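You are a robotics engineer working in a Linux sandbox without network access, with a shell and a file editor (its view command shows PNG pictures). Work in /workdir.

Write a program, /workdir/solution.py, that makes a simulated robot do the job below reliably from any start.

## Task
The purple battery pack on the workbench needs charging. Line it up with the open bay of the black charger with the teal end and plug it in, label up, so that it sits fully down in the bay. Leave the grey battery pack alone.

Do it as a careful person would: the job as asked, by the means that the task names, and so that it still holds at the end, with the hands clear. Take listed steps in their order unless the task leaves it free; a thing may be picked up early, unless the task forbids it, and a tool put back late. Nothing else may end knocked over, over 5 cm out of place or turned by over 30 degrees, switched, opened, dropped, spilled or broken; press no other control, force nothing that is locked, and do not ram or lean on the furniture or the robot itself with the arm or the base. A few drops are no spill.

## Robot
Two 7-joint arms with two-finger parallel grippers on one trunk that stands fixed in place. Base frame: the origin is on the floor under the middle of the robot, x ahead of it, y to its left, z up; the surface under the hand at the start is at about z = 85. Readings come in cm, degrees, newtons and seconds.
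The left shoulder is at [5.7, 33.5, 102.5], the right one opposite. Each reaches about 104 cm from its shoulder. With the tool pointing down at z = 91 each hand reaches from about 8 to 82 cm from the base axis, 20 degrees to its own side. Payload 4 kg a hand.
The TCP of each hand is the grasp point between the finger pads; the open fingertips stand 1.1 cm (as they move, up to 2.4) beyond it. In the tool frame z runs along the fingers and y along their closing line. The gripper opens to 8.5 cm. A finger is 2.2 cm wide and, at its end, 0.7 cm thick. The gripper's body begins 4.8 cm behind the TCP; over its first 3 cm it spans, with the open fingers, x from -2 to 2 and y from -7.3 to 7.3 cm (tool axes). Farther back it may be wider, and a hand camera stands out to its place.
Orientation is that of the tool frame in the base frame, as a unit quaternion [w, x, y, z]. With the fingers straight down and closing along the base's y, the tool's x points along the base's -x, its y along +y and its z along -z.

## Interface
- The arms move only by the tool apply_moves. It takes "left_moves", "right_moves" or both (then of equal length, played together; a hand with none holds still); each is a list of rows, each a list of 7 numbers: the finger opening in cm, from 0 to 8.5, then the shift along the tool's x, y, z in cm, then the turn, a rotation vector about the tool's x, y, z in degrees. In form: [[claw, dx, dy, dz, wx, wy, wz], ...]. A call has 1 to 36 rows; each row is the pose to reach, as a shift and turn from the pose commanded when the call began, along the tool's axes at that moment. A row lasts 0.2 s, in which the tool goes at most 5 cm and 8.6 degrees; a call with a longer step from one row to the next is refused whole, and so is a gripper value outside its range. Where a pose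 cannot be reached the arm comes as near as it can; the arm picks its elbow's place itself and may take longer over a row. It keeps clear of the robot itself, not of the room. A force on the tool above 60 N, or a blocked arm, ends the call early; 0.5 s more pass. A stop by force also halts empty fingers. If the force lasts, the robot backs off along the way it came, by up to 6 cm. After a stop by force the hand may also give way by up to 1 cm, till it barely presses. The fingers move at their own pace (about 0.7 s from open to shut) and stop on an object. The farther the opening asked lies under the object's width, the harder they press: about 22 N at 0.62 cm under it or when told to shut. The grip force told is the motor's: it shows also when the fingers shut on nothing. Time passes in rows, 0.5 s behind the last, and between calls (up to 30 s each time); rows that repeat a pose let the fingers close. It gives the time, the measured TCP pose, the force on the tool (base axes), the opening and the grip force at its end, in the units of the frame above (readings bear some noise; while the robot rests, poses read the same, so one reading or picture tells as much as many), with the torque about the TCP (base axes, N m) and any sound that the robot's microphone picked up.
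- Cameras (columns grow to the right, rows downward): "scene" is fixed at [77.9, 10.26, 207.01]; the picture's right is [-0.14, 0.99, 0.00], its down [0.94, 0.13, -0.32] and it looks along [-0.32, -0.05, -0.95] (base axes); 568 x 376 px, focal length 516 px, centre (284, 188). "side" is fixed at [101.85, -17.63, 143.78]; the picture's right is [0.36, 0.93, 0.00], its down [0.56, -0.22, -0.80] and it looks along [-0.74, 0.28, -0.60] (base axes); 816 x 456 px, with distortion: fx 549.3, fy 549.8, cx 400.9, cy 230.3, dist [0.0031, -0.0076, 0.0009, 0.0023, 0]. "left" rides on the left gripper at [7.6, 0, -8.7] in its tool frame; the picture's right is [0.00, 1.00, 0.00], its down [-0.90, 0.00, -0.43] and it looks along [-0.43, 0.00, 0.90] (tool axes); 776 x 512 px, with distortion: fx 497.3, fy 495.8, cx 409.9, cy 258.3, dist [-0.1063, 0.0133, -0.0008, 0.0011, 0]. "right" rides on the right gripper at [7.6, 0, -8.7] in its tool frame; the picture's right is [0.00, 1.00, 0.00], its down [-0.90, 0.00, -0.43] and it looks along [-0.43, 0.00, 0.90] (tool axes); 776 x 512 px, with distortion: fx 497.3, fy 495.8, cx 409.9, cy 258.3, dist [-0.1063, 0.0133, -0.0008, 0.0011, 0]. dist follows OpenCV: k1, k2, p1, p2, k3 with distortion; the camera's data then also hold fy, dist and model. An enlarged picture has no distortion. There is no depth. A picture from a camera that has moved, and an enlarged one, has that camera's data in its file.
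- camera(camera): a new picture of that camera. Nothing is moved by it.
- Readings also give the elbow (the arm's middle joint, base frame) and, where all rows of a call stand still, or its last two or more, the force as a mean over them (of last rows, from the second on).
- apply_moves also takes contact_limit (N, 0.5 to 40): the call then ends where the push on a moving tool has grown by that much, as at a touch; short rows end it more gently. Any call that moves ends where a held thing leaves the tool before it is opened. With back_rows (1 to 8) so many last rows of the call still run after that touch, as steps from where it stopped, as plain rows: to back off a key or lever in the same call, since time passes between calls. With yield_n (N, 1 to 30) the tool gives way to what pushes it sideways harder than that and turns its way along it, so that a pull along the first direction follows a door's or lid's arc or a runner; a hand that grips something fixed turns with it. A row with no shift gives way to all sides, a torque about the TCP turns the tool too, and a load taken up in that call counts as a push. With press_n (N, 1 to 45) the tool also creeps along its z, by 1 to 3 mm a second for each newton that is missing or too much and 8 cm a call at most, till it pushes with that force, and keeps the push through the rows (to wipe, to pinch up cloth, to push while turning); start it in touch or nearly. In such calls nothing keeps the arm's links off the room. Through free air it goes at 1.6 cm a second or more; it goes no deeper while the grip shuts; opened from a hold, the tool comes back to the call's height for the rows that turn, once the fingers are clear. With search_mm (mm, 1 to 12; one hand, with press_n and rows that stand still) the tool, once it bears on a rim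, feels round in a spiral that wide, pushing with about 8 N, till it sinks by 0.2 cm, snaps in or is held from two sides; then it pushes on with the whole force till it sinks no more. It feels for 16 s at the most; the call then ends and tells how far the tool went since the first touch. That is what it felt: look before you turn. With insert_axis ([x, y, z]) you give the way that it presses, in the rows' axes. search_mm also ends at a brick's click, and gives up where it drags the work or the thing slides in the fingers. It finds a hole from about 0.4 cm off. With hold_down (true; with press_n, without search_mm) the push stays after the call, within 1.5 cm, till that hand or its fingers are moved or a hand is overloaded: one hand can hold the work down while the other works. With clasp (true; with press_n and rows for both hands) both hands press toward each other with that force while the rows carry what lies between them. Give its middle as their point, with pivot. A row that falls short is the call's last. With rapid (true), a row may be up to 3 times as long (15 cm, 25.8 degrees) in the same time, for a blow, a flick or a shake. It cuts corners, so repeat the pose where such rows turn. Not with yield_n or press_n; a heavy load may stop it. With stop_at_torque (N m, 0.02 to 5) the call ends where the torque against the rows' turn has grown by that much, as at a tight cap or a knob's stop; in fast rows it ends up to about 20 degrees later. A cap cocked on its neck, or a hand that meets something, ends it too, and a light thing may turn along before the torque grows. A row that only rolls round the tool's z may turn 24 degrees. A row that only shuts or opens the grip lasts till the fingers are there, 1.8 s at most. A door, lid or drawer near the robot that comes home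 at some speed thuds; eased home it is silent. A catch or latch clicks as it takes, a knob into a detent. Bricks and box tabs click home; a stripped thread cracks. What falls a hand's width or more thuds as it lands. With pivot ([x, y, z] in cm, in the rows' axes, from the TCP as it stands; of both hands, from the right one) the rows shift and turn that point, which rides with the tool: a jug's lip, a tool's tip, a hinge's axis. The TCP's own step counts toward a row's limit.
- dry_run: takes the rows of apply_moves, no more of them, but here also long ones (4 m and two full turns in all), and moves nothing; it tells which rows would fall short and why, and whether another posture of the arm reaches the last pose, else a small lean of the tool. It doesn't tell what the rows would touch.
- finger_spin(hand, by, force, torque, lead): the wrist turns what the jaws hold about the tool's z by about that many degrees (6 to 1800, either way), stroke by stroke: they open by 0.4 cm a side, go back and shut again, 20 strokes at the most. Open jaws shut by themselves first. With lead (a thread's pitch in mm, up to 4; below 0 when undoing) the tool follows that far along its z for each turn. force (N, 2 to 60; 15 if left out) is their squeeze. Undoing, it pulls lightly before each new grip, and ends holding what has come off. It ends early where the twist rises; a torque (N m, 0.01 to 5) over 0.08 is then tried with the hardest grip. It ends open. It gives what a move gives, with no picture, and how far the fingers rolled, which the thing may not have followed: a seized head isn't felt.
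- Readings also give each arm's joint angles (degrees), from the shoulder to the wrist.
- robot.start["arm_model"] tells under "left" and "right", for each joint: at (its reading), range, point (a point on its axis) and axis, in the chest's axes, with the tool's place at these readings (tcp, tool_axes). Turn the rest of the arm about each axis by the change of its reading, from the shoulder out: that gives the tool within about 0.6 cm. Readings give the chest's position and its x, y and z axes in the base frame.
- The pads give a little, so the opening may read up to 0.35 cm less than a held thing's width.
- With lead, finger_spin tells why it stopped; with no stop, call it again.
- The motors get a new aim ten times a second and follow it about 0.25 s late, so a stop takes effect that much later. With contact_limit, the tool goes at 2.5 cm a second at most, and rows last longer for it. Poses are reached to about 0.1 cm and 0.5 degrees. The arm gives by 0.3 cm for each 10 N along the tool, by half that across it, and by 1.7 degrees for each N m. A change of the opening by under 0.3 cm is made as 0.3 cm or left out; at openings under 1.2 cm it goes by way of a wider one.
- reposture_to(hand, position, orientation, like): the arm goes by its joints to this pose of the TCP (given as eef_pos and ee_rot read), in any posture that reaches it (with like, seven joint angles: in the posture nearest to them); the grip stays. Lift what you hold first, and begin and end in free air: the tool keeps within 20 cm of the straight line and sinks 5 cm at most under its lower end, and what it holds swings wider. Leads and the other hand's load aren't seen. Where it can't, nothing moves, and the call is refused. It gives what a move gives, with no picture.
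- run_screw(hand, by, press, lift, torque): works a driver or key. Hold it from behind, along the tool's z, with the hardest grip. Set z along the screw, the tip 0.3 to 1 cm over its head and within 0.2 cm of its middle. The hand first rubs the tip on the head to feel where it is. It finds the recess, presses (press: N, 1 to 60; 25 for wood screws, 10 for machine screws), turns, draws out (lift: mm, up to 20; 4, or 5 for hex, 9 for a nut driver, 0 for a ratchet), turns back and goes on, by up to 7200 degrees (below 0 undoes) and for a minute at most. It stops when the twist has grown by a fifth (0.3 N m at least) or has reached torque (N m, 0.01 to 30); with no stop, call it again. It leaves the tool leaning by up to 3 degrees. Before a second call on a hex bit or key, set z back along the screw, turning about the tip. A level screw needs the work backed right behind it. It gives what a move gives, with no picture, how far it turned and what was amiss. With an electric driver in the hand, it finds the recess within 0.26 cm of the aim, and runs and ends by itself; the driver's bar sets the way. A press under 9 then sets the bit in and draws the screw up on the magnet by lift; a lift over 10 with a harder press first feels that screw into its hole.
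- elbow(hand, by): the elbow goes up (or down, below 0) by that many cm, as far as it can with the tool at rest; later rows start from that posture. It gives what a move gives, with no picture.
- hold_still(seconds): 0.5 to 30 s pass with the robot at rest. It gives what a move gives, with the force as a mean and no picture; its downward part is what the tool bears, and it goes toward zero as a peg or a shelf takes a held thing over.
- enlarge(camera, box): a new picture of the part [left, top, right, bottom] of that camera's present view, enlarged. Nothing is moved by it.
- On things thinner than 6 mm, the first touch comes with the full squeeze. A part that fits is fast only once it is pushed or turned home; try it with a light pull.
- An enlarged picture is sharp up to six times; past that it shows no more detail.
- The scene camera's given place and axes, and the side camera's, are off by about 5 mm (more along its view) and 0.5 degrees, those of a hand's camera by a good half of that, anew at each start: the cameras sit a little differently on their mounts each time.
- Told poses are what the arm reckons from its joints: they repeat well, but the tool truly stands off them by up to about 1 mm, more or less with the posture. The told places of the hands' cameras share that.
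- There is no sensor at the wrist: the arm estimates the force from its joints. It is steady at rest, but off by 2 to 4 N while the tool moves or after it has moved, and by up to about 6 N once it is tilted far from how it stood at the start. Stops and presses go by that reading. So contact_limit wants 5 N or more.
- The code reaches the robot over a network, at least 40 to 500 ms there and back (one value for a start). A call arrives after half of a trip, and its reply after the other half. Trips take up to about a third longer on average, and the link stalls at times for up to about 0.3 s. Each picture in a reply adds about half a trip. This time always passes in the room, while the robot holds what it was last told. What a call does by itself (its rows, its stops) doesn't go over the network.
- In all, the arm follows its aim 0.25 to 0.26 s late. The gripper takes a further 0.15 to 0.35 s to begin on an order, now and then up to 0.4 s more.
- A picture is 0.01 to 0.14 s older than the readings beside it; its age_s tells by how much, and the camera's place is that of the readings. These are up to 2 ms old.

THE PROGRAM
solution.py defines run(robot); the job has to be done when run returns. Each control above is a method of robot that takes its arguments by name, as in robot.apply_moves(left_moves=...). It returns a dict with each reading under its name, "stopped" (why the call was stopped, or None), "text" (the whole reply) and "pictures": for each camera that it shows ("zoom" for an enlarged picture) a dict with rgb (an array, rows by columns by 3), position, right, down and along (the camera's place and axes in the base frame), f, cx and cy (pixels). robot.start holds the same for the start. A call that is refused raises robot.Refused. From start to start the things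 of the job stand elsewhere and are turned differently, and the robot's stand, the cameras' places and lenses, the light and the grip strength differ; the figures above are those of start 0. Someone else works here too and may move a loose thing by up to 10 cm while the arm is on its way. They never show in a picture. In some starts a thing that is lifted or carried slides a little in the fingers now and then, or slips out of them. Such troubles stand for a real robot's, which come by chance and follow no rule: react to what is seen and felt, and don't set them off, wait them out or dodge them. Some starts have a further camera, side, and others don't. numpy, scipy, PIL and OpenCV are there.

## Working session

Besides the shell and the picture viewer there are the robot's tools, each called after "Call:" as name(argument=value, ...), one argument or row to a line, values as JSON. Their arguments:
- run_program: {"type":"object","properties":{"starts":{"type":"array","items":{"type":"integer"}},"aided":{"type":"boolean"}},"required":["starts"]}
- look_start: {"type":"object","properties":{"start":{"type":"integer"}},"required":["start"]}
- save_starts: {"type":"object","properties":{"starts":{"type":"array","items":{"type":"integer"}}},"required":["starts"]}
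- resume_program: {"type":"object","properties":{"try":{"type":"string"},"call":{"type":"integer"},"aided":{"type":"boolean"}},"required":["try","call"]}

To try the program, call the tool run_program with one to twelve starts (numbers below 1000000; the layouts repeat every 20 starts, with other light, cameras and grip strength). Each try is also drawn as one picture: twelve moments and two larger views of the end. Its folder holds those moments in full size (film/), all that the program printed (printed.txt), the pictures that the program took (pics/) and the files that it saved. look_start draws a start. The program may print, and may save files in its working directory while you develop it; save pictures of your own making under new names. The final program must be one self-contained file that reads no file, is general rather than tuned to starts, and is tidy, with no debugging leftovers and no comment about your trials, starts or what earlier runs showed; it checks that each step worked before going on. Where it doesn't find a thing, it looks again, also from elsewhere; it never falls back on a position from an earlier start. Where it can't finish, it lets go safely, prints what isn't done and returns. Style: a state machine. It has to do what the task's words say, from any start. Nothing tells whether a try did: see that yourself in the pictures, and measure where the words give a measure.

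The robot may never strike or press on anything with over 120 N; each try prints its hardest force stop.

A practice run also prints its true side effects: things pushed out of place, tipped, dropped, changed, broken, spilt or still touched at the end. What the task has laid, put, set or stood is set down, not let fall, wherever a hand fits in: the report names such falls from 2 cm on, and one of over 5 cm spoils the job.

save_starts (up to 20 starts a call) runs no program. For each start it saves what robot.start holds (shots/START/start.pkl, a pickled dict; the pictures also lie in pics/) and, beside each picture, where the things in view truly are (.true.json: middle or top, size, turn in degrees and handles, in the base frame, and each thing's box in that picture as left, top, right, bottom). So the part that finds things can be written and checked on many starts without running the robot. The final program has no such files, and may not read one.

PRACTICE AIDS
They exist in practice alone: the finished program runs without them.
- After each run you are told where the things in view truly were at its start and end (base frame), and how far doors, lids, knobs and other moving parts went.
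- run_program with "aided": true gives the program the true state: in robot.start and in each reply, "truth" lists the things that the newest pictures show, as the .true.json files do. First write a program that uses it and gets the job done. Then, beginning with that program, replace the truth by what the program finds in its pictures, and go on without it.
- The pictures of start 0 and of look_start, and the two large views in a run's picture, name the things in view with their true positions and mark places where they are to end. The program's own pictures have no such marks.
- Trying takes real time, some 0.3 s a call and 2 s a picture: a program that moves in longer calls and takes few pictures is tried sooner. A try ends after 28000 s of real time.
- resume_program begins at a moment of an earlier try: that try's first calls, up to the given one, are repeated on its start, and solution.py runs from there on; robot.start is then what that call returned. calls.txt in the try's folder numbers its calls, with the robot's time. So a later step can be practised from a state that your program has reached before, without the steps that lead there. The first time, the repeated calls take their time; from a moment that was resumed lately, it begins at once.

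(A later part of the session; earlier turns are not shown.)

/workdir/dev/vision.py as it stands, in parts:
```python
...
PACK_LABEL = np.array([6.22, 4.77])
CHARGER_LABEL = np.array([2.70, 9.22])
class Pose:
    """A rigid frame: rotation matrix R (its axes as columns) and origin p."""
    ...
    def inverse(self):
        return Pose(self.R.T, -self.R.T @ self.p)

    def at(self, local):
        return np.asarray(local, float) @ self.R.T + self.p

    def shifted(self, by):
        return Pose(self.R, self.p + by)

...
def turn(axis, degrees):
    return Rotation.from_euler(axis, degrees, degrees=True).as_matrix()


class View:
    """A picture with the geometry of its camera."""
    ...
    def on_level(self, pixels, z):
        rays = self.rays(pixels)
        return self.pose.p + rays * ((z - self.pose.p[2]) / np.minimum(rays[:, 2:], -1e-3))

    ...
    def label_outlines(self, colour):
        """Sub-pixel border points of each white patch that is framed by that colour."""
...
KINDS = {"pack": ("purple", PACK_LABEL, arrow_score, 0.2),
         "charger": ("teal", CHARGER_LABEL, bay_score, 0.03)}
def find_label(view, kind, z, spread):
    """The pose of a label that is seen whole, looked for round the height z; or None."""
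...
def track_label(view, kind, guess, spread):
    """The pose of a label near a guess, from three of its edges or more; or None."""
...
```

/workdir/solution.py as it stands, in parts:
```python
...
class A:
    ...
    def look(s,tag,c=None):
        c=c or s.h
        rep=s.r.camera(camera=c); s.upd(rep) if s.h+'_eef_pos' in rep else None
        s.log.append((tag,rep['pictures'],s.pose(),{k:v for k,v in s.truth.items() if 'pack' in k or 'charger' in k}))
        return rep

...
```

```bash
cd /workdir; cat > /tmp/t.py <<'E'
import pickle,numpy as np
for i in range(20):
    s=pickle.load(open(f'shots/{i}/start.pkl','rb'))
    for h in('left','right'):
        m=s['arm_model'][h]; P=np.array(m['point'])
        print(i,h,m['at'],P[1],round(np.linalg.norm(P[3]-P[1]),1),round(np.linalg.norm(P[5]-P[3]),1), m['range'][1],m['range'][3])
for i in (10,18,15):
    for t,p,pose,tr in pickle.load(open(f'runs/003_start{i}/log.pkl','rb')): print(i,pose[0],tr['purple battery pack']['centre'],tr['purple battery pack']['yaw'])
E
python3 /tmp/t.py; cat runs/003_start15/calls.txt
```

```text
0 left [-29.73, 24.51, -60.33, 78.98, 21.04, 88.48, 151.19] [ 5.73 33.47  0.  ] 42.1 31.4 [-126.0, 126.0] [2.0, 145.0]
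0 right [1.16, 16.44, -33.63, 77.13, 9.02, 88.97, 146.23] [  6.01 -33.54   0.  ] 42.1 31.4 [-126.0, 126.0] [2.0, 145.0]
1 left [-21.59, 16.48, -58.78, 75.9, 14.03, 95.22, 145.16] [ 5.8 33.5  0. ] 42.1 31.4 [-126.0, 126.0] [2.0, 145.0]
1 right [-4.36, 13.66, -35.53, 77.37, 7.93, 91.44, 149.78] [  5.96 -33.54   0.  ] 42.1 31.4 [-126.0, 126.0] [2.0, 145.0]
2 left [0.3, 17.2, -35.55, 78.42, 9.94, 87.47, 144.97] [ 6.   33.54  0.  ] 42.1 31.4 [-126.0, 126.0] [2.0, 145.0]
2 right [-39.69, 19.16, -77.6, 86.68, 18.63, 89.04, 142.52] [  5.66 -33.41   0.  ] 42.1 31.4 [-126.0, 126.0] [2.0, 145.0]
3 left [-0.37, 8.67, -23.14, 76.39, 3.41, 95.62, 157.77] [ 6.   33.54  0.  ] 42.1 31.4 [-126.0, 126.0] [2.0, 145.0]
3 right [-0.63, 15.19, -34.0, 75.46, 8.45, 91.82, 147.87] [  5.99 -33.54   0.  ] 42.1 31.4 [-126.0, 126.0] [2.0, 145.0]
4 left [4.0, 15.37, -29.02, 74.17, 7.39, 92.36, 148.15] [ 6.04 33.54  0.  ] 42.1 31.4 [-126.0, 126.0] [2.0, 145.0]
4 right [-44.24, 19.94, -82.85, 86.58, 19.83, 90.75, 141.98] [  5.63 -33.39   0.  ] 42.1 31.4 [-126.0, 126.0] [2.0, 145.0]
5 left [32.62, 5.18, -0.58, 73.71, 0.05, 101.05, 146.85] [ 6.29 33.45  0.  ] 42.1 31.4 [-126.0, 126.0] [2.0, 145.0]
5 right [-1.41, 12.98, -31.3, 75.97, 6.78, 92.77, 151.19] [  5.99 -33.54   0.  ] 42.1 31.4 [-126.0, 126.0] [2.0, 145.0]
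6 left [-27.38, 14.93, -61.69, 78.04, 13.09, 94.58, 147.6] [ 5.75 33.48  0.  ] 42.1 31.4 [-126.0, 126.0] [2.0, 145.0]
6 right [-16.01, 16.29, -52.18, 78.66, 12.8, 91.05, 145.27] [  5.85 -33.52   0.  ] 42.1 31.5 [-126.0, 126.0] [2.0, 145.0]
7 left [1.76, 16.88, -34.06, 73.89, 9.4, 91.94, 145.61] [ 6.02 33.54  0.  ] 42.1 31.4 [-126.0, 126.0] [2.0, 145.0]
7 right [34.32, 6.36, -0.47, 80.21, 0.06, 93.45, 145.2] [  6.3  -33.44   0.  ] 42.1 31.4 [-126.0, 126.0] [2.0, 145.0]
8 left [-12.62, 17.96, -50.17, 81.61, 13.75, 86.72, 143.08] [ 5.88 33.52  0.  ] 42.1 31.4 [-126.0, 126.0] [2.0, 145.0]
8 right [-2.78, 15.32, -36.03, 79.36, 8.95, 88.15, 147.4] [  5.97 -33.54   0.  ] 42.1 31.4 [-126.0, 126.0] [2.0, 145.0]
9 left [31.61, 3.76, -0.64, 77.76, 0.05, 98.48, 147.71] [ 6.28 33.46  0.  ] 42.1 31.4 [-126.0, 126.0] [2.0, 145.0]
9 right [-3.04, 14.04, -34.7, 78.01, 7.96, 90.2, 149.22] [  5.97 -33.54   0.  ] 42.1 31.4 [-126.0, 126.0] [2.0, 145.0]
10 left [26.11, 7.83, -11.38, 78.19, 1.53, 94.16, 142.7] [ 6.24 33.48  0.  ] 42.1 31.4 [-126.0, 126.0] [2.0, 145.0]
10 right [-31.92, 16.72, -68.32, 81.02, 15.54, 92.51, 145.08] [  5.72 -33.46   0.  ] 42.1 31.4 [-126.0, 126.0] [2.0, 145.0]
11 left [27.24, 7.98, -9.72, 70.97, 1.38, 101.16, 143.33] [ 6.25 33.48  0.  ] 42.1 31.4 [-126.0, 126.0] [2.0, 145.0]
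11 right [-27.19, 19.74, -67.88, 82.24, 18.2, 90.1, 140.77] [  5.75 -33.48   0.  ] 42.1 31.4 [-126.0, 126.0] [2.0, 145.0]
12 left [35.74, 8.06, -0.3, 75.41, 0.03, 96.51, 143.94] [ 6.31 33.44  0.  ] 42.1 31.4 [-126.0, 126.0] [2.0, 145.0]
12 right [-40.62, 18.3, -80.21, 77.0, 18.27, 99.25, 144.13] [  5.65 -33.41   0.  ] 42.1 31.4 [-126.0, 126.0] [2.0, 145.0]
13 left [8.72, 19.02, -29.51, 69.2, 9.19, 94.03, 143.74] [ 6.08 33.53  0.  ] 42.1 31.4 [-126.0, 126.0] [2.0, 145.0]
13 right [18.37, 2.14, -12.88, 80.51, 0.49, 97.4, 148.85] [  6.17 -33.51   0.  ] 42.1 31.4 [-126.0, 126.0] [2.0, 145.0]
14 left [5.12, 16.07, -27.9, 79.73, 7.41, 86.06, 147.41] [ 6.05 33.54  0.  ] 42.1 31.4 [-126.0, 126.0] [2.0, 145.0]
14 right [-47.85, 32.38, -88.71, 81.92, 32.67, 96.05, 143.32] [  5.6  -33.36   0.  ] 42.1 31.4 [-126.0, 126.0] [2.0, 145.0]
15 left [7.82, 16.28, -25.88, 73.77, 7.05, 91.49, 147.35] [ 6.07 33.53  0.  ] 42.1 31.4 [-126.0, 126.0] [2.0, 145.0]
15 right [120.73, -28.64, 71.65, 89.68, 27.53, 98.96, 133.15] [  6.46 -32.73   0.  ] 42.1 31.4 [-126.0, 126.0] [2.0, 145.0]
16 left [-7.45, 12.21, -36.41, 80.21, 7.19, 89.83, 151.7] [ 5.93 33.53  0.  ] 42.1 31.4 [-126.0, 126.0] [2.0, 145.0]
16 right [32.29, 3.79, -0.1, 79.04, 0.0, 96.97, 147.52] [  6.29 -33.45   0.  ] 42.1 31.4 [-126.0, 126.0] [2.0, 145.0]
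17 left [-26.17, 9.42, -50.99, 81.08, 7.29, 92.75, 155.68] [ 5.76 33.48  0.  ] 42.1 31.4 [-126.0, 126.0] [2.0, 145.0]
17 right [7.48, 18.37, -28.8, 77.53, 8.77, 86.26, 144.37] [  6.07 -33.53   0.  ] 42.1 31.4 [-126.0, 126.0] [2.0, 145.0]
18 left [11.25, 19.28, -26.17, 73.65, 8.37, 88.93, 143.73] [ 6.1  33.53  0.  ] 42.1 31.4 [-126.0, 126.0] [2.0, 145.0]
18 right [32.3, 4.23, -0.32, 77.57, 0.0, 98.28, 147.4] [  6.29 -33.45   0.  ] 42.1 31.4 [-126.0, 126.0] [2.0, 145.0]
19 left [6.42, 11.76, -19.7, 85.34, 3.9, 83.6, 153.98] [ 6.06 33.53  0.  ] 42.1 31.4 [-126.0, 126.0] [2.0, 145.0]
19 right [-30.98, 14.8, -65.04, 78.24, 13.44, 95.2, 147.97] [  5.72 -33.46   0.  ] 42.1 31.4 [-126.0, 126.0] [2.0, 145.0]
10 [ 46.07  -2.94 110.08] [60.9, -3.9, 87.7] 38.0
10 [ 50.07  -3.14 100.9 ] [60.9, -3.9, 87.7] 38.0
10 [51.17 -2.92 95.02] [59.5, 1.9, 87.7] 38.0
10 [59.86 -3.86 95.  ] [59.2, 3.6, 87.7] 38.0
10 [ 52.11  -3.02 104.05] [59.2, 3.6, 87.7] 38.0
10 [50.09 -3.03 95.94] [59.2, 3.6, 87.7] 38.0
10 [59.89 -3.88 95.04] [59.2, 3.6, 87.7] 38.0
10 [ 53.07  -2.99 105.93] [59.2, 3.6, 87.7] 38.0
10 [48.09 -3.07 95.1 ] [59.2, 3.6, 87.7] 38.0
10 [51.03 -2.96 99.94] [59.2, 3.6, 87.7] 38.0
18 [ 46.03  -2.98 109.96] [62.3, -2.9, 87.7] -77.0
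18 [ 50.05  -3.01 101.02] [62.3, -2.9, 87.7] -77.0
18 [50.99 -3.01 95.04] [62.3, -2.9, 87.7] -77.0
18 [61.29 -2.97 95.  ] [67.1, -5.5, 87.7] -80.0
18 [ 52.03  -2.99 104.1 ] [67.1, -5.5, 87.7] -80.0
18 [49.95 -3.02 95.93] [67.1, -5.5, 87.7] -80.0
18 [61.33 -2.89 95.01] [67.1, -5.5, 87.7] -80.0
18 [ 52.93  -3.08 106.02] [67.1, -5.5, 87.7] -80.0
18 [48.   -2.92 95.04] [67.1, -5.5, 87.7] -80.0
18 [51.01 -2.99 99.9 ] [67.1, -5.5, 87.7] -80.0
15 [ 51.17  -8.01 109.96] [65.4, -8.0, 87.7] 9.0
15 [ 54.96  -8.08 100.99] [65.4, -8.0, 87.7] 9.0
15 [56.16 -7.92 95.06] [65.4, -8.0, 87.7] 9.0
15 [59.63 -8.05 95.04] [65.4, -8.0, 87.7] 9.0
15 [58.93 -8.22 97.69] [65.4, -8.0, 87.7] 9.0
15 [55.16 -8.01 96.  ] [65.4, -8.0, 87.7] 9.0
15 [59.74 -8.2  95.38] [65.4, -8.0, 87.7] 9.0
15 [59.74 -8.27 96.06] [65.4, -8.0, 87.7] 9.0
15 [53.14 -7.97 94.95] [65.4, -8.0, 87.7] 9.0
15 [ 56.08  -7.95 100.01] [65.4, -8.0, 87.7] 9.0
1 1.4 s apply_moves
2 4.5 s apply_moves
3 7.1 s apply_moves
4 7.2 s camera
5 8.8 s apply_moves
6 8.9 s camera
7 10.3 s apply_moves
8 10.4 s camera
9 11.8 s apply_moves
10 11.8 s camera
11 13.2 s apply_moves
12 13.3 s camera
13 15.7 s apply_moves
14 15.8 s camera
15 17.9 s apply_moves
16 17.9 s camera
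17 18.8 s apply_moves
18 18.8 s camera
19 20.8 s apply_moves
20 20.9 s camera
21 24.1 s apply_moves
22 24.2 s camera
```

View /workdir/runs/003_start15/film.png

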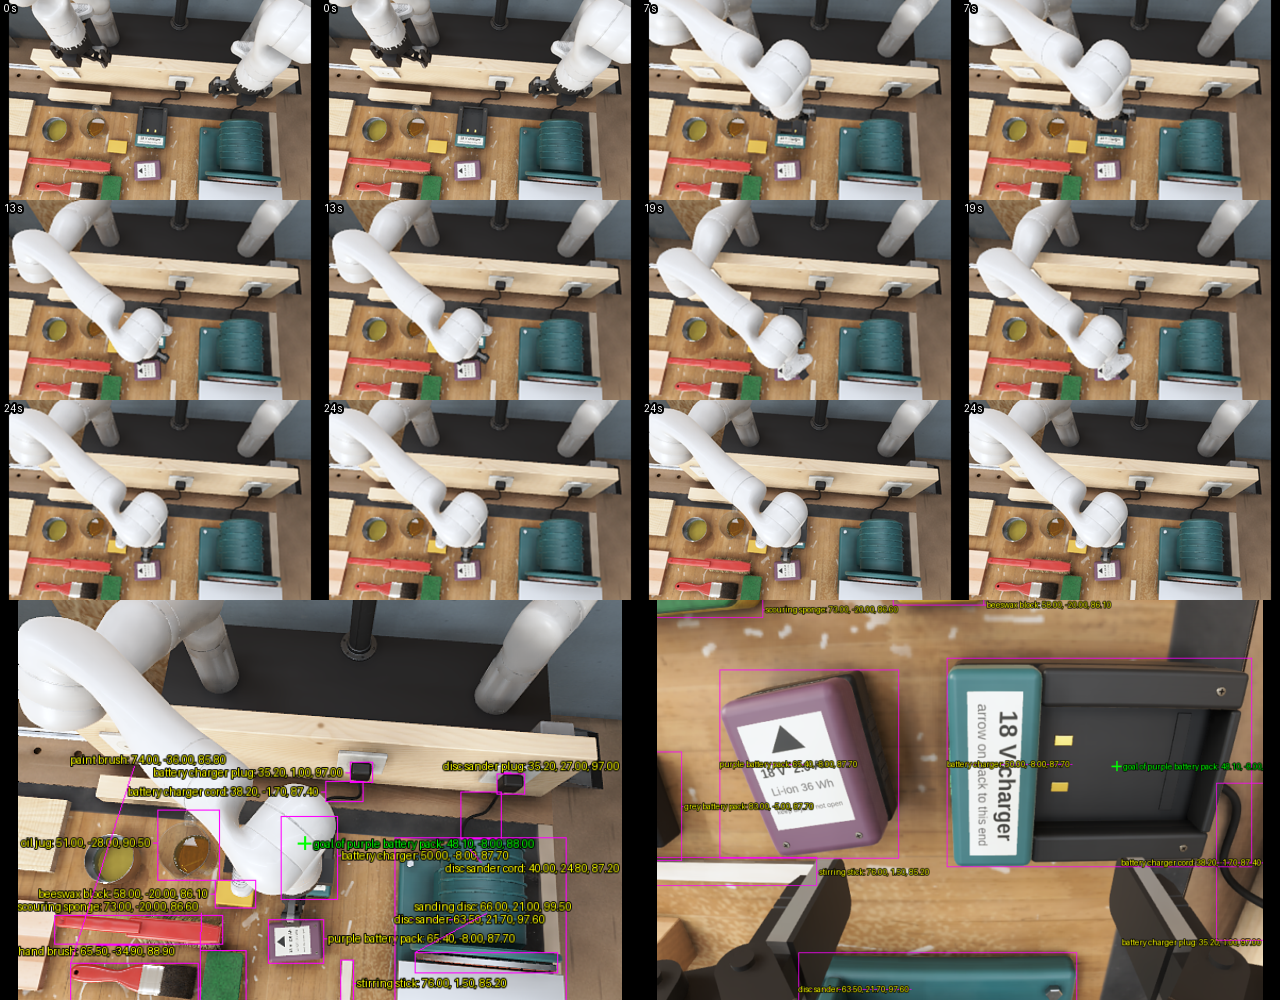

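```bash
cd /workdir; cat > dev/calib.py <<'E'
import sys,pickle; sys.path.insert(0,'dev')
from vision import *
np.set_printoptions(precision=3,suppress=True,linewidth=150)
SP=np.array([5,5,90,10,10,5.])
data=[]
for i in (0,3,8,10,18,15):
    obs=[]
    for t,p,pose,tr in pickle.load(open(f'runs/003_start{i}/log.pkl','rb')):
        v=View(p['right']); tool=Pose(pose[1],pose[0])
        for k,nm in (('pack','purple battery pack'),('charger','battery charger')):
            if k=='pack' and i in(10,18) and len(obs)<4: continue
            P=find_label(v,k,90.45,SP)
            if P is None: continue
            if k=='pack' and i==10 and tr[nm]['centre'][1]<3.5: continue
            if k=='pack' and i==18 and tr[nm]['centre'][0]<67: continue
            for o in v.label_outlines(KINDS[k][0]):
                xy=P.inverse().at(v.on_level(o,P.p[2]))
                m=np.abs((np.abs(xy[:,:2])-KINDS[k][1]/2).max(1))<.1
                if m.mean()>.7:
                    obs.append((k,tool,tool.inverse()*v.pose,v.rays(o[m])@v.pose.R,P,tr[nm]))
    def res(x,obs=obs):
        out=[]
        for k,tool,mount,rays,P,tr in obs:
            cam=tool*Pose(Rotation.from_rotvec(x[:3],degrees=True).as_matrix()@mount.R,mount.p+x[3:6])
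            y=x[6:13] if k=='pack' else x[13:20]
            L=Pose(turn('z',tr['yaw']-90+y[3]),np.array(tr['centre'])+turn('z',tr['yaw']-90)@y[:3])
            eye=L.inverse().at(cam.p); l=rays@cam.R.T@L.R; d=-eye[2]/l[:,2]
            xy=eye[:2]+d[:,None]*l[:,:2]
            out.append(((np.abs(xy)-y[4:6]/2).max(1)*500/d-y[6])/np.sqrt(len(d)))
        return np.r_[np.concatenate(out),x[12]*1,x[19]*1,x[:6]*.05]
    x0=np.r_[np.zeros(6),0,0,2.7,0,PACK_LABEL,0,5.2,0,2.8,0,CHARGER_LABEL,0]
    r=least_squares(res,x0); x=r.x
    print(i,len(obs),'rms',np.sqrt(2*r.cost/len(obs)).round(2),'mount',x[:6],'\n   pack',x[6:13],'chg',x[13:], 'mount0',obs[0][2].p)
E
python3 dev/calib.py
```

```text
0 16 rms 0.28 mount [-0.36  -0.001  0.05   0.257  0.068  0.094] 
   pack [ 0.435 -0.015  3.082  0.055  6.022  4.626  0.118] chg [ 5.243 -0.034  3.184 -0.034  2.622  9.019  0.136] mount0 [ 7.64  -0.105 -8.62 ]
3 14 rms 0.25 mount [ 0.123  0.053 -0.148  0.038  0.196 -0.703] 
   pack [ 0.425 -0.042  2.786 -0.365  6.008  4.608  0.156] chg [ 5.23  -0.055  2.896  0.03   2.606  8.996  0.133] mount0 [ 7.66  -0.107 -8.64 ]
8 14 rms 0.24 mount [-0.219 -0.046 -0.063  0.413  0.126  0.133] 
   pack [ 0.421  0.053  2.27  -0.519  6.003  4.605  0.074] chg [5.287 0.062 2.344 0.015 2.608 9.01  0.065] mount0 [ 7.62  0.11 -8.63]
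10 11 rms 0.2 mount [ 0.102  0.069  0.194 -0.134 -0.024 -2.146] 
   pack [ 0.424 -0.051  4.563 -0.037  6.038  4.635  0.014] chg [ 5.24  -0.059  4.637 -0.029  2.62   9.047  0.067] mount0 [ 7.68 -0.07 -8.59]
18 9 rms 0.21 mount [-0.115 -0.17   0.027  0.322  0.168 -1.623] 
   pack [  6.216   3.687 -22.024   0.489  17.498  13.421   0.002] chg [ 5.224 -0.071  4.051  0.028  2.625  9.033  0.063] mount0 [ 7.557 -0.09  -8.595]
15 17 rms 0.31 mount [-0.114  0.12   0.271 -0.059 -0.089 -1.012] 
   pack [ 0.523  0.111  3.492 -0.495  6.037  4.631  0.01 ] chg [ 5.356 -0.098  3.586 -0.021  2.619  9.037  0.042] mount0 [ 7.583 -0.06  -8.625]
```

```bash
cd /workdir; sed -i 's/^PACK_LABEL = .*/PACK_LABEL = np.array([6.02, 4.62])/; s/^CHARGER_LABEL = .*/CHARGER_LABEL = np.array([2.62, 9.02])/' dev/vision.py; cat > /tmp/t.py <<'E'
import sys,pickle,time; sys.path.insert(0,'dev')
from vision import *
np.set_printoptions(precision=2,suppress=True,linewidth=150)
for t,p,pose,tr in pickle.load(open('runs/002_start0/log.pkl','rb')):
    if 'right' not in p: continue
    v=View(p['right']); tool=Pose(pose[1],pose[0]); t0=time.time()
    e=lambda P: Rotation.from_matrix(P.R).as_euler('xyz',degrees=True)
    C=track_label(v,'charger',Pose(np.eye(3),[55.2,2,90.5]),np.array([.5,.5,5,2,2,2]))
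    P=find_label(v,'pack',90.4,np.array([20,20,90,10,10,5]))
    s=''
    if P is None:
        P=track_label(v,'pack',tool*Pose(np.diag([1,-1,-1.]),[.42,0,-.5]),np.array([1,15,1,2,.5,2])); s='trk'
    print(t,'C',None if C is None else (C.p,e(C)),'P',s,None if P is None else (P.p,e(P),(tool.inverse()*P).p),tr['purple battery pack']['centre'],round(time.time()-t0,2))
    if C and P: print('      rel',(C.inverse()*P).p)
# heights of rail screws by triangulation
L={t:p for t,p,_,_ in pickle.load(open('runs/002_start0/log.pkl','rb'))}
def tri(obs):
    A=0;b=0
    for t,px in obs:
        v=View(L[t]['right'] if 'right' in L[t] else L[t]['side']); d=v.rays([px])[0]; d/=np.linalg.norm(d); M=np.eye(3)-np.outer(d,d); A=A+M; b=b+M@v.pose.p
    return np.linalg.solve(A,b)
print(tri([('c3',(300,325)),('c4',(282,465)),('c0',(514,75)),('c2',(242,126))]))
E
python3 /tmp/t.py
```

```text
c0 C (array([55.44,  1.76, 91.05]), array([-0.02, -0.13,  0.22])) P  (array([63.77, -0.82, 91.01]), array([  0.31,  -0.29, -85.87]), array([-13.76,  -2.83,  12.97])) [63.6, -0.2, 87.7] 0.4
      rel [ 8.32 -2.61 -0.06]
c1 C (array([55.48,  1.83, 90.99]), array([-0.06, -0.13,  0.2 ])) P trk None [63.6, -0.2, 87.7] 0.35
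c2 C (array([55.04,  1.7 , 91.01]), array([-0.03,  0.03,  0.04])) P  (array([63.4 , -0.89, 90.87]), array([ -0.27,  -0.04, -85.97]), array([-2.78, 13.48,  9.1 ])) [63.6, -0.2, 87.7] 0.07
      rel [ 8.36 -2.6  -0.14]
c3 C (array([55.  ,  2.14, 90.99]), array([ 0.02,  0.  , -0.06])) P trk None [63.6, -0.2, 87.7] 0.04
c4 C (array([54.98,  2.11, 91.  ]), array([0.06, 0.04, 0.08])) P trk None [63.6, -0.2, 87.7] 0.04
p0 C (array([55.34,  2.25, 90.89]), array([0.01, 0.  , 0.05])) P  (array([63.75, -0.36, 90.89]), array([  0.38,   0.  , -85.84]), array([ 0.2 , -0.11,  4.24])) [63.6, -0.2, 87.7] 0.1
      rel [ 8.4  -2.62  0.  ]
p1 C None P trk (array([63.72, -0.36, 90.87]), array([  0.24,  -0.07, -85.86]), array([ 0.2 , -0.12, -0.95])) [63.6, -0.2, 87.7] 0.12
p2 C None P trk (array([63.67, -0.35, 90.87]), array([  0.28,  -0.04, -85.93]), array([ 0.19, -0.05, -0.92])) [63.6, -0.2, 87.7] 0.12
p3 C (array([55.36,  2.23, 90.87]), array([-0.01, -0.01,  0.05])) P trk (array([63.66, -0.42, 97.3 ]), array([  0.28,  -0.05, -85.93]), array([ 0.21, -0.06, -0.85])) [63.5, -0.2, 94.2] 0.12
      rel [ 8.3  -2.67  6.44]
h0 C (array([54.98,  2.12, 91.  ]), array([ 0.  , -0.  ,  0.06])) P trk (array([48.09,  1.97, 97.43]), array([ 0.04, -0.23,  0.14]), array([ 0.07, -0.01, -0.92])) [48.0, 1.9, 94.3] 0.13
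      rel [-6.89 -0.15  6.43]
h1 C (array([55.  ,  2.13, 90.99]), array([ 0.01, -0.  ,  0.08])) P trk (array([48.07,  2.03, 97.39]), array([0.31, 0.15, 0.16]), array([ 0.07, -0.02, -0.93])) [47.9, 2.0, 94.2] 0.12
      rel [-6.93 -0.08  6.4 ]
i0 C (array([54.97,  2.11, 90.97]), array([ 0.01, -0.01,  0.09])) P trk (array([48.05,  2.05, 93.95]), array([ 0.24, -0.05,  0.14]), array([ 0.05, -0.04, -0.92])) [47.9, 2.0, 90.8] 0.12
      rel [-6.92 -0.05  2.99]
i10 C (array([54.97,  2.11, 90.97]), array([ 0.01, -0.  ,  0.05])) P trk (array([48.07,  2.06, 93.95]), array([ 0.25, -0.05,  0.12]), array([ 0.06, -0.03, -0.92])) [48.0, 2.0, 90.8] 0.13
      rel [-6.9  -0.04  2.99]
i20 C (array([54.98,  2.11, 90.98]), array([ 0.02, -0.  ,  0.06])) P trk (array([48.09,  2.07, 93.97]), array([ 0.22, -0.04,  0.07]), array([ 0.08, -0.03, -0.95])) [48.0, 2.0, 90.8] 0.15
      rel [-6.89 -0.03  2.99]
i30 C (array([55.02,  2.1 , 90.97]), array([ 0.06, -0.02,  0.07])) P trk (array([48.21,  2.2 , 93.96]), array([ 0.28, -0.09, -0.05]), array([ 0.02, -0.04, -1.89])) [48.1, 2.2, 90.8] 0.1
      rel [-6.81  0.11  2.99]
r0 C (array([55.02,  2.1 , 90.98]), array([ 0.08, -0.01,  0.06])) P trk (array([48.22,  2.22, 93.97]), array([ 0.25, -0.1 , -0.05]), array([ 0.02, -0.05, -1.89])) [48.1, 2.2, 90.8] 0.11
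      rel [-6.8   0.13  2.99]
r1 C (array([54.96,  2.16, 91.03]), array([ 0.  , -0.  ,  0.03])) P  (array([48.18,  2.28, 94.02]), array([ 0.29, -0.06, -0.  ]), array([ 0.42, -0.46,  6.24])) [48.1, 2.2, 90.8] 0.07
      rel [-6.78  0.12  2.99]
[44.13  6.38 91.05]
```

```bash
cd /workdir; cat runs/002_start0/pics/047_right.json; echo; cat > dev/control.py <<'E'


# ---------------------------------------------------------------- arms

UP = np.array([0.0, 0.0, 1.0])
OPEN, SHUT = 8.5, 0.0
TOUCH = 8


def wrap(degrees):
    return (degrees + 180) % 360 - 180


def tool_down(heading):
    """Fingers straight down, the hand camera looking out towards that heading."""
    return turn("z", heading) @ np.diag([-1.0, 1.0, -1.0])


def heading_of(tool):
    return np.degrees(np.arctan2(-tool.R[0, 1], tool.R[1, 1]))


def gap(a, b):
    """Distance and angle between two poses."""
    return np.linalg.norm(a.p - b.p), np.degrees(Rotation.from_matrix(a.R.T @ b.R).magnitude())


class Lost(Exception):
    """The pack has left the fingers."""


class Arm:
    def __init__(self, robot, name):
        self.robot, self.name = robot, name
        self.side = 1 if name == "left" else -1
        self.reply, self.claw = robot.start, OPEN
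        model = robot.start["arm_model"][name]
        joints = np.array(model["point"])
        self.shoulder = np.r_[joints[0, :2], joints[1, 2]] + robot.start["chest position"]
        self.reach = np.linalg.norm(joints[3] - joints[1]) + np.linalg.norm(joints[5] - joints[3])
        self.hand_length = np.linalg.norm(model["tcp"] - joints[5])
        self.mount = self.pose.inverse() * View(robot.start["pictures"][name]).pose

    def reading(self, what):
        return self.reply[f"{self.name}_{what}"]

    @property
    def pose(self):
        return Pose(Rotation.from_quat(np.roll(self.reading("ee_rot"), -1)).as_matrix(), self.reading("eef_pos"))

    def look(self):
        return View(self.robot.camera(camera=self.name)["pictures"][self.name])

    def to_wrist(self, tool):
        return tool.at([0, 0, -self.hand_length]) - self.shoulder

    def spare_reach(self, tool):
        return self.reach - np.linalg.norm(self.to_wrist(tool))

    def bearing(self, tool):
        x, y, _ = self.to_wrist(tool)
        return np.degrees(np.arctan2(y, x))

    def wrist_roll(self, tool):
        """About what the last joint reads at that pose."""
        return wrap(180 - self.side * (heading_of(tool) - self.bearing(tool)))

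    def play(self, rows, **options):
        rows = [[self.claw] + [float(v) for v in row] for row in rows]
        self.reply = self.robot.apply_moves(**{f"{self.name}_moves": rows}, **options)
        print("   ", self.reply["clock"], self.name, self.reading("eef_pos"), round(heading_of(self.pose), 1), self.reading("opening"), self.reading("ft_force"), self.reading("joint angles"), self.reply["stopped"], [l for l in self.reply["text"].split("\n") if not l.startswith(("left", "right_", "chest", "clock", "right joints", "stopped"))])  # DEBUG
        return self.reply["stopped"]

    def grip(self, claw):
        self.claw = claw
        self.play([np.zeros(6)] * 4)

    def move(self, goal, speed=18.0, spin=None, **options):
        """Goes straight to a pose, turning by spin about the vertical; tells why it was stopped."""
        while True:
            start = self.pose
            shortest = wrap(heading_of(goal) - heading_of(start))
            spin = shortest if spin is None else shortest + 360 * round((spin - shortest) / 360)
            rest = Rotation.from_matrix((turn("z", spin) @ start.R).T @ goal.R).as_rotvec(degrees=True)
            shift = goal.p - start.p
            needed = 1.3 * max(np.linalg.norm(shift) / (0.2 * speed), (abs(spin) + np.linalg.norm(rest)) / 8.0)
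            share = 1 / max(np.ceil(needed / 30), 1)
            steps = np.linspace(0, 1, int(needed * share) + 2)[1:]
            rows = []
            for f in share * (steps - 0.25 * np.sin(2 * np.pi * steps) / (2 * np.pi)):
                R = turn("z", f * spin) @ start.R @ Rotation.from_rotvec(f * rest, degrees=True).as_matrix()
                rows.append(np.r_[start.R.T @ shift * f, Rotation.from_matrix(start.R.T @ R).as_rotvec(degrees=True)])
            stopped = self.play(rows + rows[-1:], **options)
            if stopped or share == 1:
                return stopped
            if gap(self.pose, start)[0] < 1 and gap(self.pose, start)[1] < 5:
                return "the arm gets no farther"
            spin -= share * spin

    def swing(self, goal, **options):
        """Like move, but turns the way round that the wrist allows."""
        roll = self.wrist_roll(goal) - self.reading("joint angles")[6]
        return self.move(goal, spin=self.bearing(goal) - self.bearing(self.pose) - self.side * roll, **options)

    def is_at(self, goal, cm=0.6, degrees=3.0):
        distance, angle = gap(self.pose, goal)
        return distance < cm and angle < degrees

    def park(self):
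        """Up and out to the arm's own side, in a posture with the elbow up that reaches far."""
        rest = Pose(tool_down(35 * self.side), self.shoulder + [30, self.side, 18])
        if self.is_at(rest, 2, 10):
            return
        self.move(Pose(self.pose.R, np.r_[self.pose.p[:2], max(self.pose.p[2], rest.p[2] - 4)]))
        self.swing(rest)
        joints = self.reading("joint angles")
        if abs(joints[0]) > 75 or abs(joints[2]) > 110:
            try:
                self.reply = self.robot.reposture_to(
                    hand=self.name, position=rest.p.tolist(),
                    orientation=np.roll(Rotation.from_matrix(rest.R).as_quat(), 1).tolist(),
                    like=[0, 0, 0, 75, 0, 105, 145])
            except self.robot.Refused:
                print(f"The {self.name} arm keeps its posture.")


# ---------------------------------------------------------------- the job

BENCH = 85.0
PACK_WIDTH, PACK_HEIGHT = 6.6, 5.4
PACK_MIDDLE = -0.42
SEAT = Pose(np.eye(3), [-6.78, 0.0, 3.0])
GRIP_DEPTH = 0.7
HOVER = 4.5
CLEARANCE = 1.8

LEVEL = np.array([0.5, 0.5, 90, 10, 10, 1.0])
FREE = np.array([25, 25, 90, 10, 10, 5.0])
STANDING = np.array([0.5, 0.5, 90, 10, 10, 5.0])
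PINCHED = np.array([2, 20, 2, 3, 1, 3.0])


def levelled(label):
    return Pose(turn("z", label.yaw), label.p)


class Grip:
    """A way to hold the pack by its long sides: with which arm, with the hand camera at the
    arrow's end (heading 180) or at the other (0), and how far the hand leans to reach farther."""

    def __init__(self, arm, heading, lean):
        self.arm, self.heading, self.lean = arm, heading, lean
        self.key = (arm.name, heading, lean)
        self.tool = Pose(tool_down(heading) @ turn("y", lean), [PACK_MIDDLE, 0, lean / 90 - GRIP_DEPTH])

    def on(self, pack, above=0.0):
        return pack * self.tool.shifted(above * UP)


class Job:
    """Each state is a method that does one step, checks it and returns the next state."""

    def __init__(self, robot):
        self.robot = robot
        self.arms = [Arm(robot, "right"), Arm(robot, "left")]
        self.grip = None
        self.pack = None
        self.charger = None
        self.sighted_with = None
        self.held = None
        self.machine = np.zeros((0, 2))
        self.failed = set()
        self.visits = Counter()

    def run(self):
        state = self.survey
        while state is not None:
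            self.visits[state.__name__] += 1
            if self.visits[state.__name__] > 12:
                state = self.give_up
            print("State:", state.__name__)
            try:
                state = state()
            except Lost:
                state = self.recover

    # Helpers

    @property
    def arm(self):
        return self.grip.arm

    @property
    def seat(self):
        return self.charger * SEAT

    def above_bay(self, R):
        return Pose(R, self.seat.p + 17 * UP)

    def carry_height(self):
        return self.charger.p[2] + CLEARANCE + PACK_HEIGHT

    def withdraw(self, arm):
        if arm.pose.p[2] < self.seat.p[2] + 15:
            arm.move(self.above_bay(arm.pose.R))

    def view_pose(self, R, point, distance):
        """The tool pose from which the hand camera has a point just above its picture's middle."""
        camera = Pose(R, np.zeros(3)) * self.arm.mount
        return Pose(R, point - camera.at([0, -0.12 * distance, distance]))

    def see_pack(self, view):
        label = find_label(view, "pack", self.pack.p[2], FREE)
        print("    pack", show(label))  # DEBUG
        if label is not None:
            self.pack = levelled(label) if label.tilt < 3 else label
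        return label is not None

    def check_held(self):
        """Makes sure that the pack is in the fingers and measures how it sits there."""
        if self.arm.reading("opening") < PACK_WIDTH - 1:
            raise Lost
        for _ in range(2):
            view = self.arm.look()
            tool = view.pose * self.arm.mount.inverse()
            label = track_label(view, "pack", tool * self.held, PINCHED)
            print("    held", show(label), "in grip", label and show(self.grip.tool * tool.inverse() * label))  # DEBUG
            if label is not None:
                self.held, self.pack = tool.inverse() * label, label
                return view
        self.arm.grip(SHUT)
        if self.arm.reading("opening") < PACK_WIDTH - 1:
            raise Lost
        return None

    def bring_pack(self, label, **options):
        return self.arm.move(label * self.held.inverse(), **options)

    def cost(self, grip):
        arm, pack, seat = grip.arm, self.pack, self.seat
        lift = max(self.carry_height() - pack.p[2], 1.0)
        poses = [grip.on(pack, HOVER), grip.on(pack).shifted(lift * UP), grip.on(seat, 2.5 + CLEARANCE)]
        cost = 0.15 * grip.lean + (grip.heading == 0) + (arm.name == "left") - 1.5 * (grip.key == (self.grip and self.grip.key))
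        cost += 10 * max(0, 0.8 - min(arm.spare_reach(p) for p in poses))
        cost += max(0, max(abs(arm.wrist_roll(p)) for p in poses) - 160)
        camera = (grip.on(pack) * arm.mount).p
        if len(self.machine):
            cost += 2 * max(0, 9 - np.linalg.norm(self.machine - camera[:2], axis=1).min())
        cost += 2 * max(0, -13 - self.charger.inverse().at(camera)[0])
        return cost + 30 * (grip.key in self.failed)

    # States

    def survey(self):
        """Clears the view and finds pack, charger and the sander roughly with the fixed cameras."""
        for arm in self.arms:
            if self.charger is not None and self.grip is not None and arm is self.arm:
                self.withdraw(arm)
            arm.park()
        self.pack = self.charger = self.sighted_with = self.grip = None
        for name in ("scene", "side"):
            if name not in self.robot.start["pictures"] or (self.pack and self.charger):
                continue
            view = View(self.robot.camera(camera=name)["pictures"][name])
            self.pack = self.pack or find_label(view, "pack", BENCH + PACK_HEIGHT, LEVEL)
            self.charger = self.charger or find_label(view, "charger", BENCH + PACK_HEIGHT, LEVEL)
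            if name == "scene":
                teal = cv2.morphologyEx(view.masks["teal"].astype(np.uint8), cv2.MORPH_OPEN, np.ones((7, 7)))
                pixels = np.argwhere(teal[::4, ::4])[:, ::-1] * 4
                teal_points = view.on_level(pixels, BENCH + PACK_HEIGHT) if len(pixels) else np.zeros((0, 3))
        print("    pack", show(self.pack), "charger", show(self.charger))  # DEBUG
        if not (self.pack and self.charger):
            return self.give_up
        self.pack, self.charger = levelled(self.pack), levelled(self.charger)
        local = self.charger.inverse().at(teal_points)
        self.machine = teal_points[(np.linalg.norm(local[:, :2], axis=1) > 9) & (local[:, 0] > -15), :2]
        return self.plan

    def plan(self):
        """Chooses the grip that is in reach at both ends and keeps the hand camera off the sander."""
        grips = [Grip(arm, heading, lean) for arm in self.arms for heading in (180, 0) for lean in (0, 10, 20, 30)]
        best = min(grips, key=self.cost)
        print("    grip", best.key, round(self.cost(best), 1))  # DEBUG
        if self.grip is not None and best.arm is not self.arm:
            self.withdraw(self.arm)
            self.arm.park()
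        self.grip = best
        return self.approach if self.sighted_with == best.key[:2] else self.sight_charger

    def sight_charger(self):
        """Measures the charger with the hand turned as it will be over the bay, so that the
        camera's mounting error cancels against the measurement of the held pack."""
        R = tool_down(self.charger.yaw + self.grip.heading)
        self.withdraw(self.arm)
        self.arm.swing(self.above_bay(R))
        for distance in (21, 28):
            self.arm.move(self.view_pose(R, self.charger.p, distance))
            label = find_label(self.arm.look(), "charger", self.charger.p[2], STANDING)
            print("    charger", show(label))  # DEBUG
            if label is not None:
                self.charger, self.sighted_with = levelled(label), self.grip.key[:2]
                return self.approach
        return self.survey

    def approach(self):
        """Hovers over the pack until it is seen to lie still, square under the open fingers."""
        arm = self.arm
        hover = self.grip.on(self.pack, HOVER)
        if abs(arm.wrist_roll(hover) - arm.reading("joint angles")[6]) > 45:
            arm.swing(Pose(hover.R, self.seat.p + 9 * UP))
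        if np.linalg.norm((hover.p - arm.pose.p)[:2]) > 4:
            arm.move(hover.shifted(3 * UP + 0.2 * (self.seat.p - hover.p) * [1, 1, 0]))
        for _ in range(5):
            hover, before = self.grip.on(self.pack, HOVER), self.pack
            if arm.move(hover, contact_limit=TOUCH + 4) or not arm.is_at(hover, 1.0, 5):
                self.failed.add(self.grip.key)
                return self.plan
            if not self.see_pack(arm.look()):
                return self.relocate
            distance, angle = gap(self.pack, before)
            if distance > 3 or angle > 15:
                self.failed.clear()
                return self.plan
            if distance < 0.2 and angle < 1.5:
                return self.grasp
        return self.relocate

    def relocate(self):
        """Looks for the pack from higher up, then with the fixed cameras."""
        arm = self.arm
        self.robot.hold_still(seconds=1.0)
        for height in (10, 18):
            arm.move(Pose(arm.pose.R, np.r_[(arm.pose.p + 0.3 * (self.seat.p - arm.pose.p))[:2], self.charger.p[2] + height]))
            if self.see_pack(arm.look()):
                return self.plan
        return self.survey

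    def grasp(self):
        """Lowers the fingers round the pack, sees that it is still between them and shuts them."""
        arm, hover = self.arm, self.arm.pose
        touched = arm.move(self.grip.on(self.pack), contact_limit=TOUCH)
        view = arm.look()
        label = track_label(view, "pack", self.pack, np.array([3, 3, 10, 2, 2, 1.0]))
        print("    between", show(label))  # DEBUG
        if label is not None:
            off = (label * self.grip.tool).inverse() * arm.pose
            if abs(off.p[0]) < 0.6 and abs(off.p[1]) < 0.5 and off.p[2] > -1.0 and abs(off.yaw) < 4:
                self.pack, self.held = label, arm.pose.inverse() * label
                self.origin = label
                arm.grip(SHUT)
                if abs(arm.reading("opening") - PACK_WIDTH) < 0.5:
                    return self.carry
                self.held = None
                arm.grip(OPEN)
            elif touched and gap(label, self.pack)[0] < 0.5:
                self.failed.add(self.grip.key)
        arm.move(hover)
        return self.plan

    def carry(self):
        """Lifts the pack just over the charger's top, turns its arrow to the teal end and brings it over the bay."""
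        arm = self.arm
        if self.check_held() is None:
            return self.put_back
        height = max(self.carry_height(), self.pack.p[2] + 1)
        self.bring_pack(Pose(self.pack.R, np.r_[self.pack.p[:2], height]), speed=10)
        if self.check_held() is None:
            return self.put_back
        local = self.charger.inverse().at(self.pack.p)
        clear = self.charger.at([min(local[0], 8), np.clip(local[1], -3, 3), height - self.charger.p[2]])
        self.bring_pack(Pose(levelled(self.pack).R, clear))
        if self.check_held() is None:
            return self.put_back
        arm.swing(Pose(self.seat.R, np.r_[self.seat.p[:2], height]) * self.held.inverse())
        return self.align

    def align(self):
        """Brings the pack's foot square over the bay's mouth, by what the hand camera sees."""
        mouth = self.seat.shifted(2.9 * UP)
        for _ in range(6):
            view = self.check_held()
            if view is None:
                return self.put_back
            label = track_label(view, "charger", self.charger, STANDING)
            if label is not None:
                self.charger = levelled(label)
                mouth = self.seat.shifted(2.9 * UP)
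            off = mouth.inverse() * self.pack
            print("    off", show(off), "charger", show(label))  # DEBUG
            if np.abs(off.p[:2]).max() < 0.12 and abs(off.p[2]) < 0.3 and gap(mouth, self.pack)[1] < 1:
                return self.insert
            far = np.abs(off.p[:2]).max() > 1 or gap(mouth, self.pack)[1] > 6
            self.bring_pack(mouth.shifted(far * CLEARANCE * UP), speed=6)
        return self.insert if np.abs(off.p[:2]).max() < 0.3 else self.put_back

    def insert(self):
        """Lowers the pack to the bay's floor and presses it home."""
        arm = self.arm
        self.bring_pack(self.seat.shifted(-0.5 * UP), speed=2.5, contact_limit=TOUCH)
        if self.check_held() is not None:
            off = self.seat.inverse() * self.pack
            print("    off", show(off))  # DEBUG
            if abs(off.p[2]) < 0.8 and off.tilt < 6:
                arm.play([np.zeros(6)] * 8, press_n=14, insert_axis=(arm.pose.R.T @ -UP).tolist())
                return self.release
        arm.move(arm.pose.shifted(UP * max(self.carry_height() - self.pack.p[2], 0)), speed=6)
        return self.align if self.visits["insert"] % 3 else self.put_back

    def release(self):
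        self.let_go()
        return self.verify

    def let_go(self):
        self.arm.grip(OPEN)
        self.held = None
        self.arm.move(self.arm.pose.shifted(HOVER * UP), speed=10)

    def verify(self):
        """Measures the pack against the charger once the fingers are off it."""
        arm = self.arm
        R = tool_down(self.charger.yaw + self.grip.heading)
        arm.move(self.view_pose(R, self.seat.p, 19))
        if not self.see_pack(arm.look()):
            return self.relocate
        arm.move(self.view_pose(R, self.charger.p, 22))
        label = find_label(arm.look(), "charger", self.charger.p[2], STANDING)
        if label is not None:
            self.charger = levelled(label)
        off = self.seat.inverse() * self.pack
        print("    final", show(off), "charger", show(label))  # DEBUG
        if np.abs(off.p[:2]).max() < 0.6 and abs(off.p[2]) < 0.25 and off.tilt < 3 and abs(off.yaw) < 6:
            return self.finish
        return self.plan

    def recover(self):
        """The pack has slipped out: opens the hand and finds it again."""
        self.held = None
        self.arm.move(self.arm.pose.shifted(2 * UP))
        self.arm.grip(OPEN)
        return self.relocate

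    def put_back(self):
        self.set_down()
        self.sighted_with = None
        return self.relocate

    def set_down(self):
        height = self.carry_height()
        self.bring_pack(Pose(self.pack.R, np.r_[self.pack.p[:2], height]))
        self.arm.swing(Pose(self.origin.R, np.r_[self.origin.p[:2], height]) * self.held.inverse())
        self.bring_pack(self.origin.shifted(-UP), contact_limit=TOUCH)
        self.let_go()

    def finish(self):
        self.withdraw(self.arm)
        self.arm.park()
        print("The purple pack sits fully down in the charger, label up, its arrow to the teal end.")

    def give_up(self):
        if self.held is not None:
            self.set_down()
        if self.grip is not None:
            self.withdraw(self.arm)
            self.arm.park()
        print("Not done: the purple pack is not seated in the charger.")


def show(P):  # DEBUG
    return None if P is None else f"{P.p.round(2)} {Rotation.from_matrix(P.R).as_euler('xyz', degrees=True).round(1)}"  # DEBUG


def run(robot):
    Job(robot).run()
E
(echo "from collections import Counter"; cat dev/vision.py dev/control.py) > solution.py; python3 -c "import solution"
```

```text
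{"position": [55.45, 1.85, 108.88], "right": [0.0014, -1.0, 0.0087], "down": [-0.8995, 0.0026, 0.4368], "along": [-0.4368, -0.0085, -0.8995], "f": 497.3, "cx": 409.9, "cy": 258.3, "fy": 495.8, "dist": [-0.1063, 0.0133, -0.0008, 0.0011, 0], "model": "radial", "age_s": 0.042}
```

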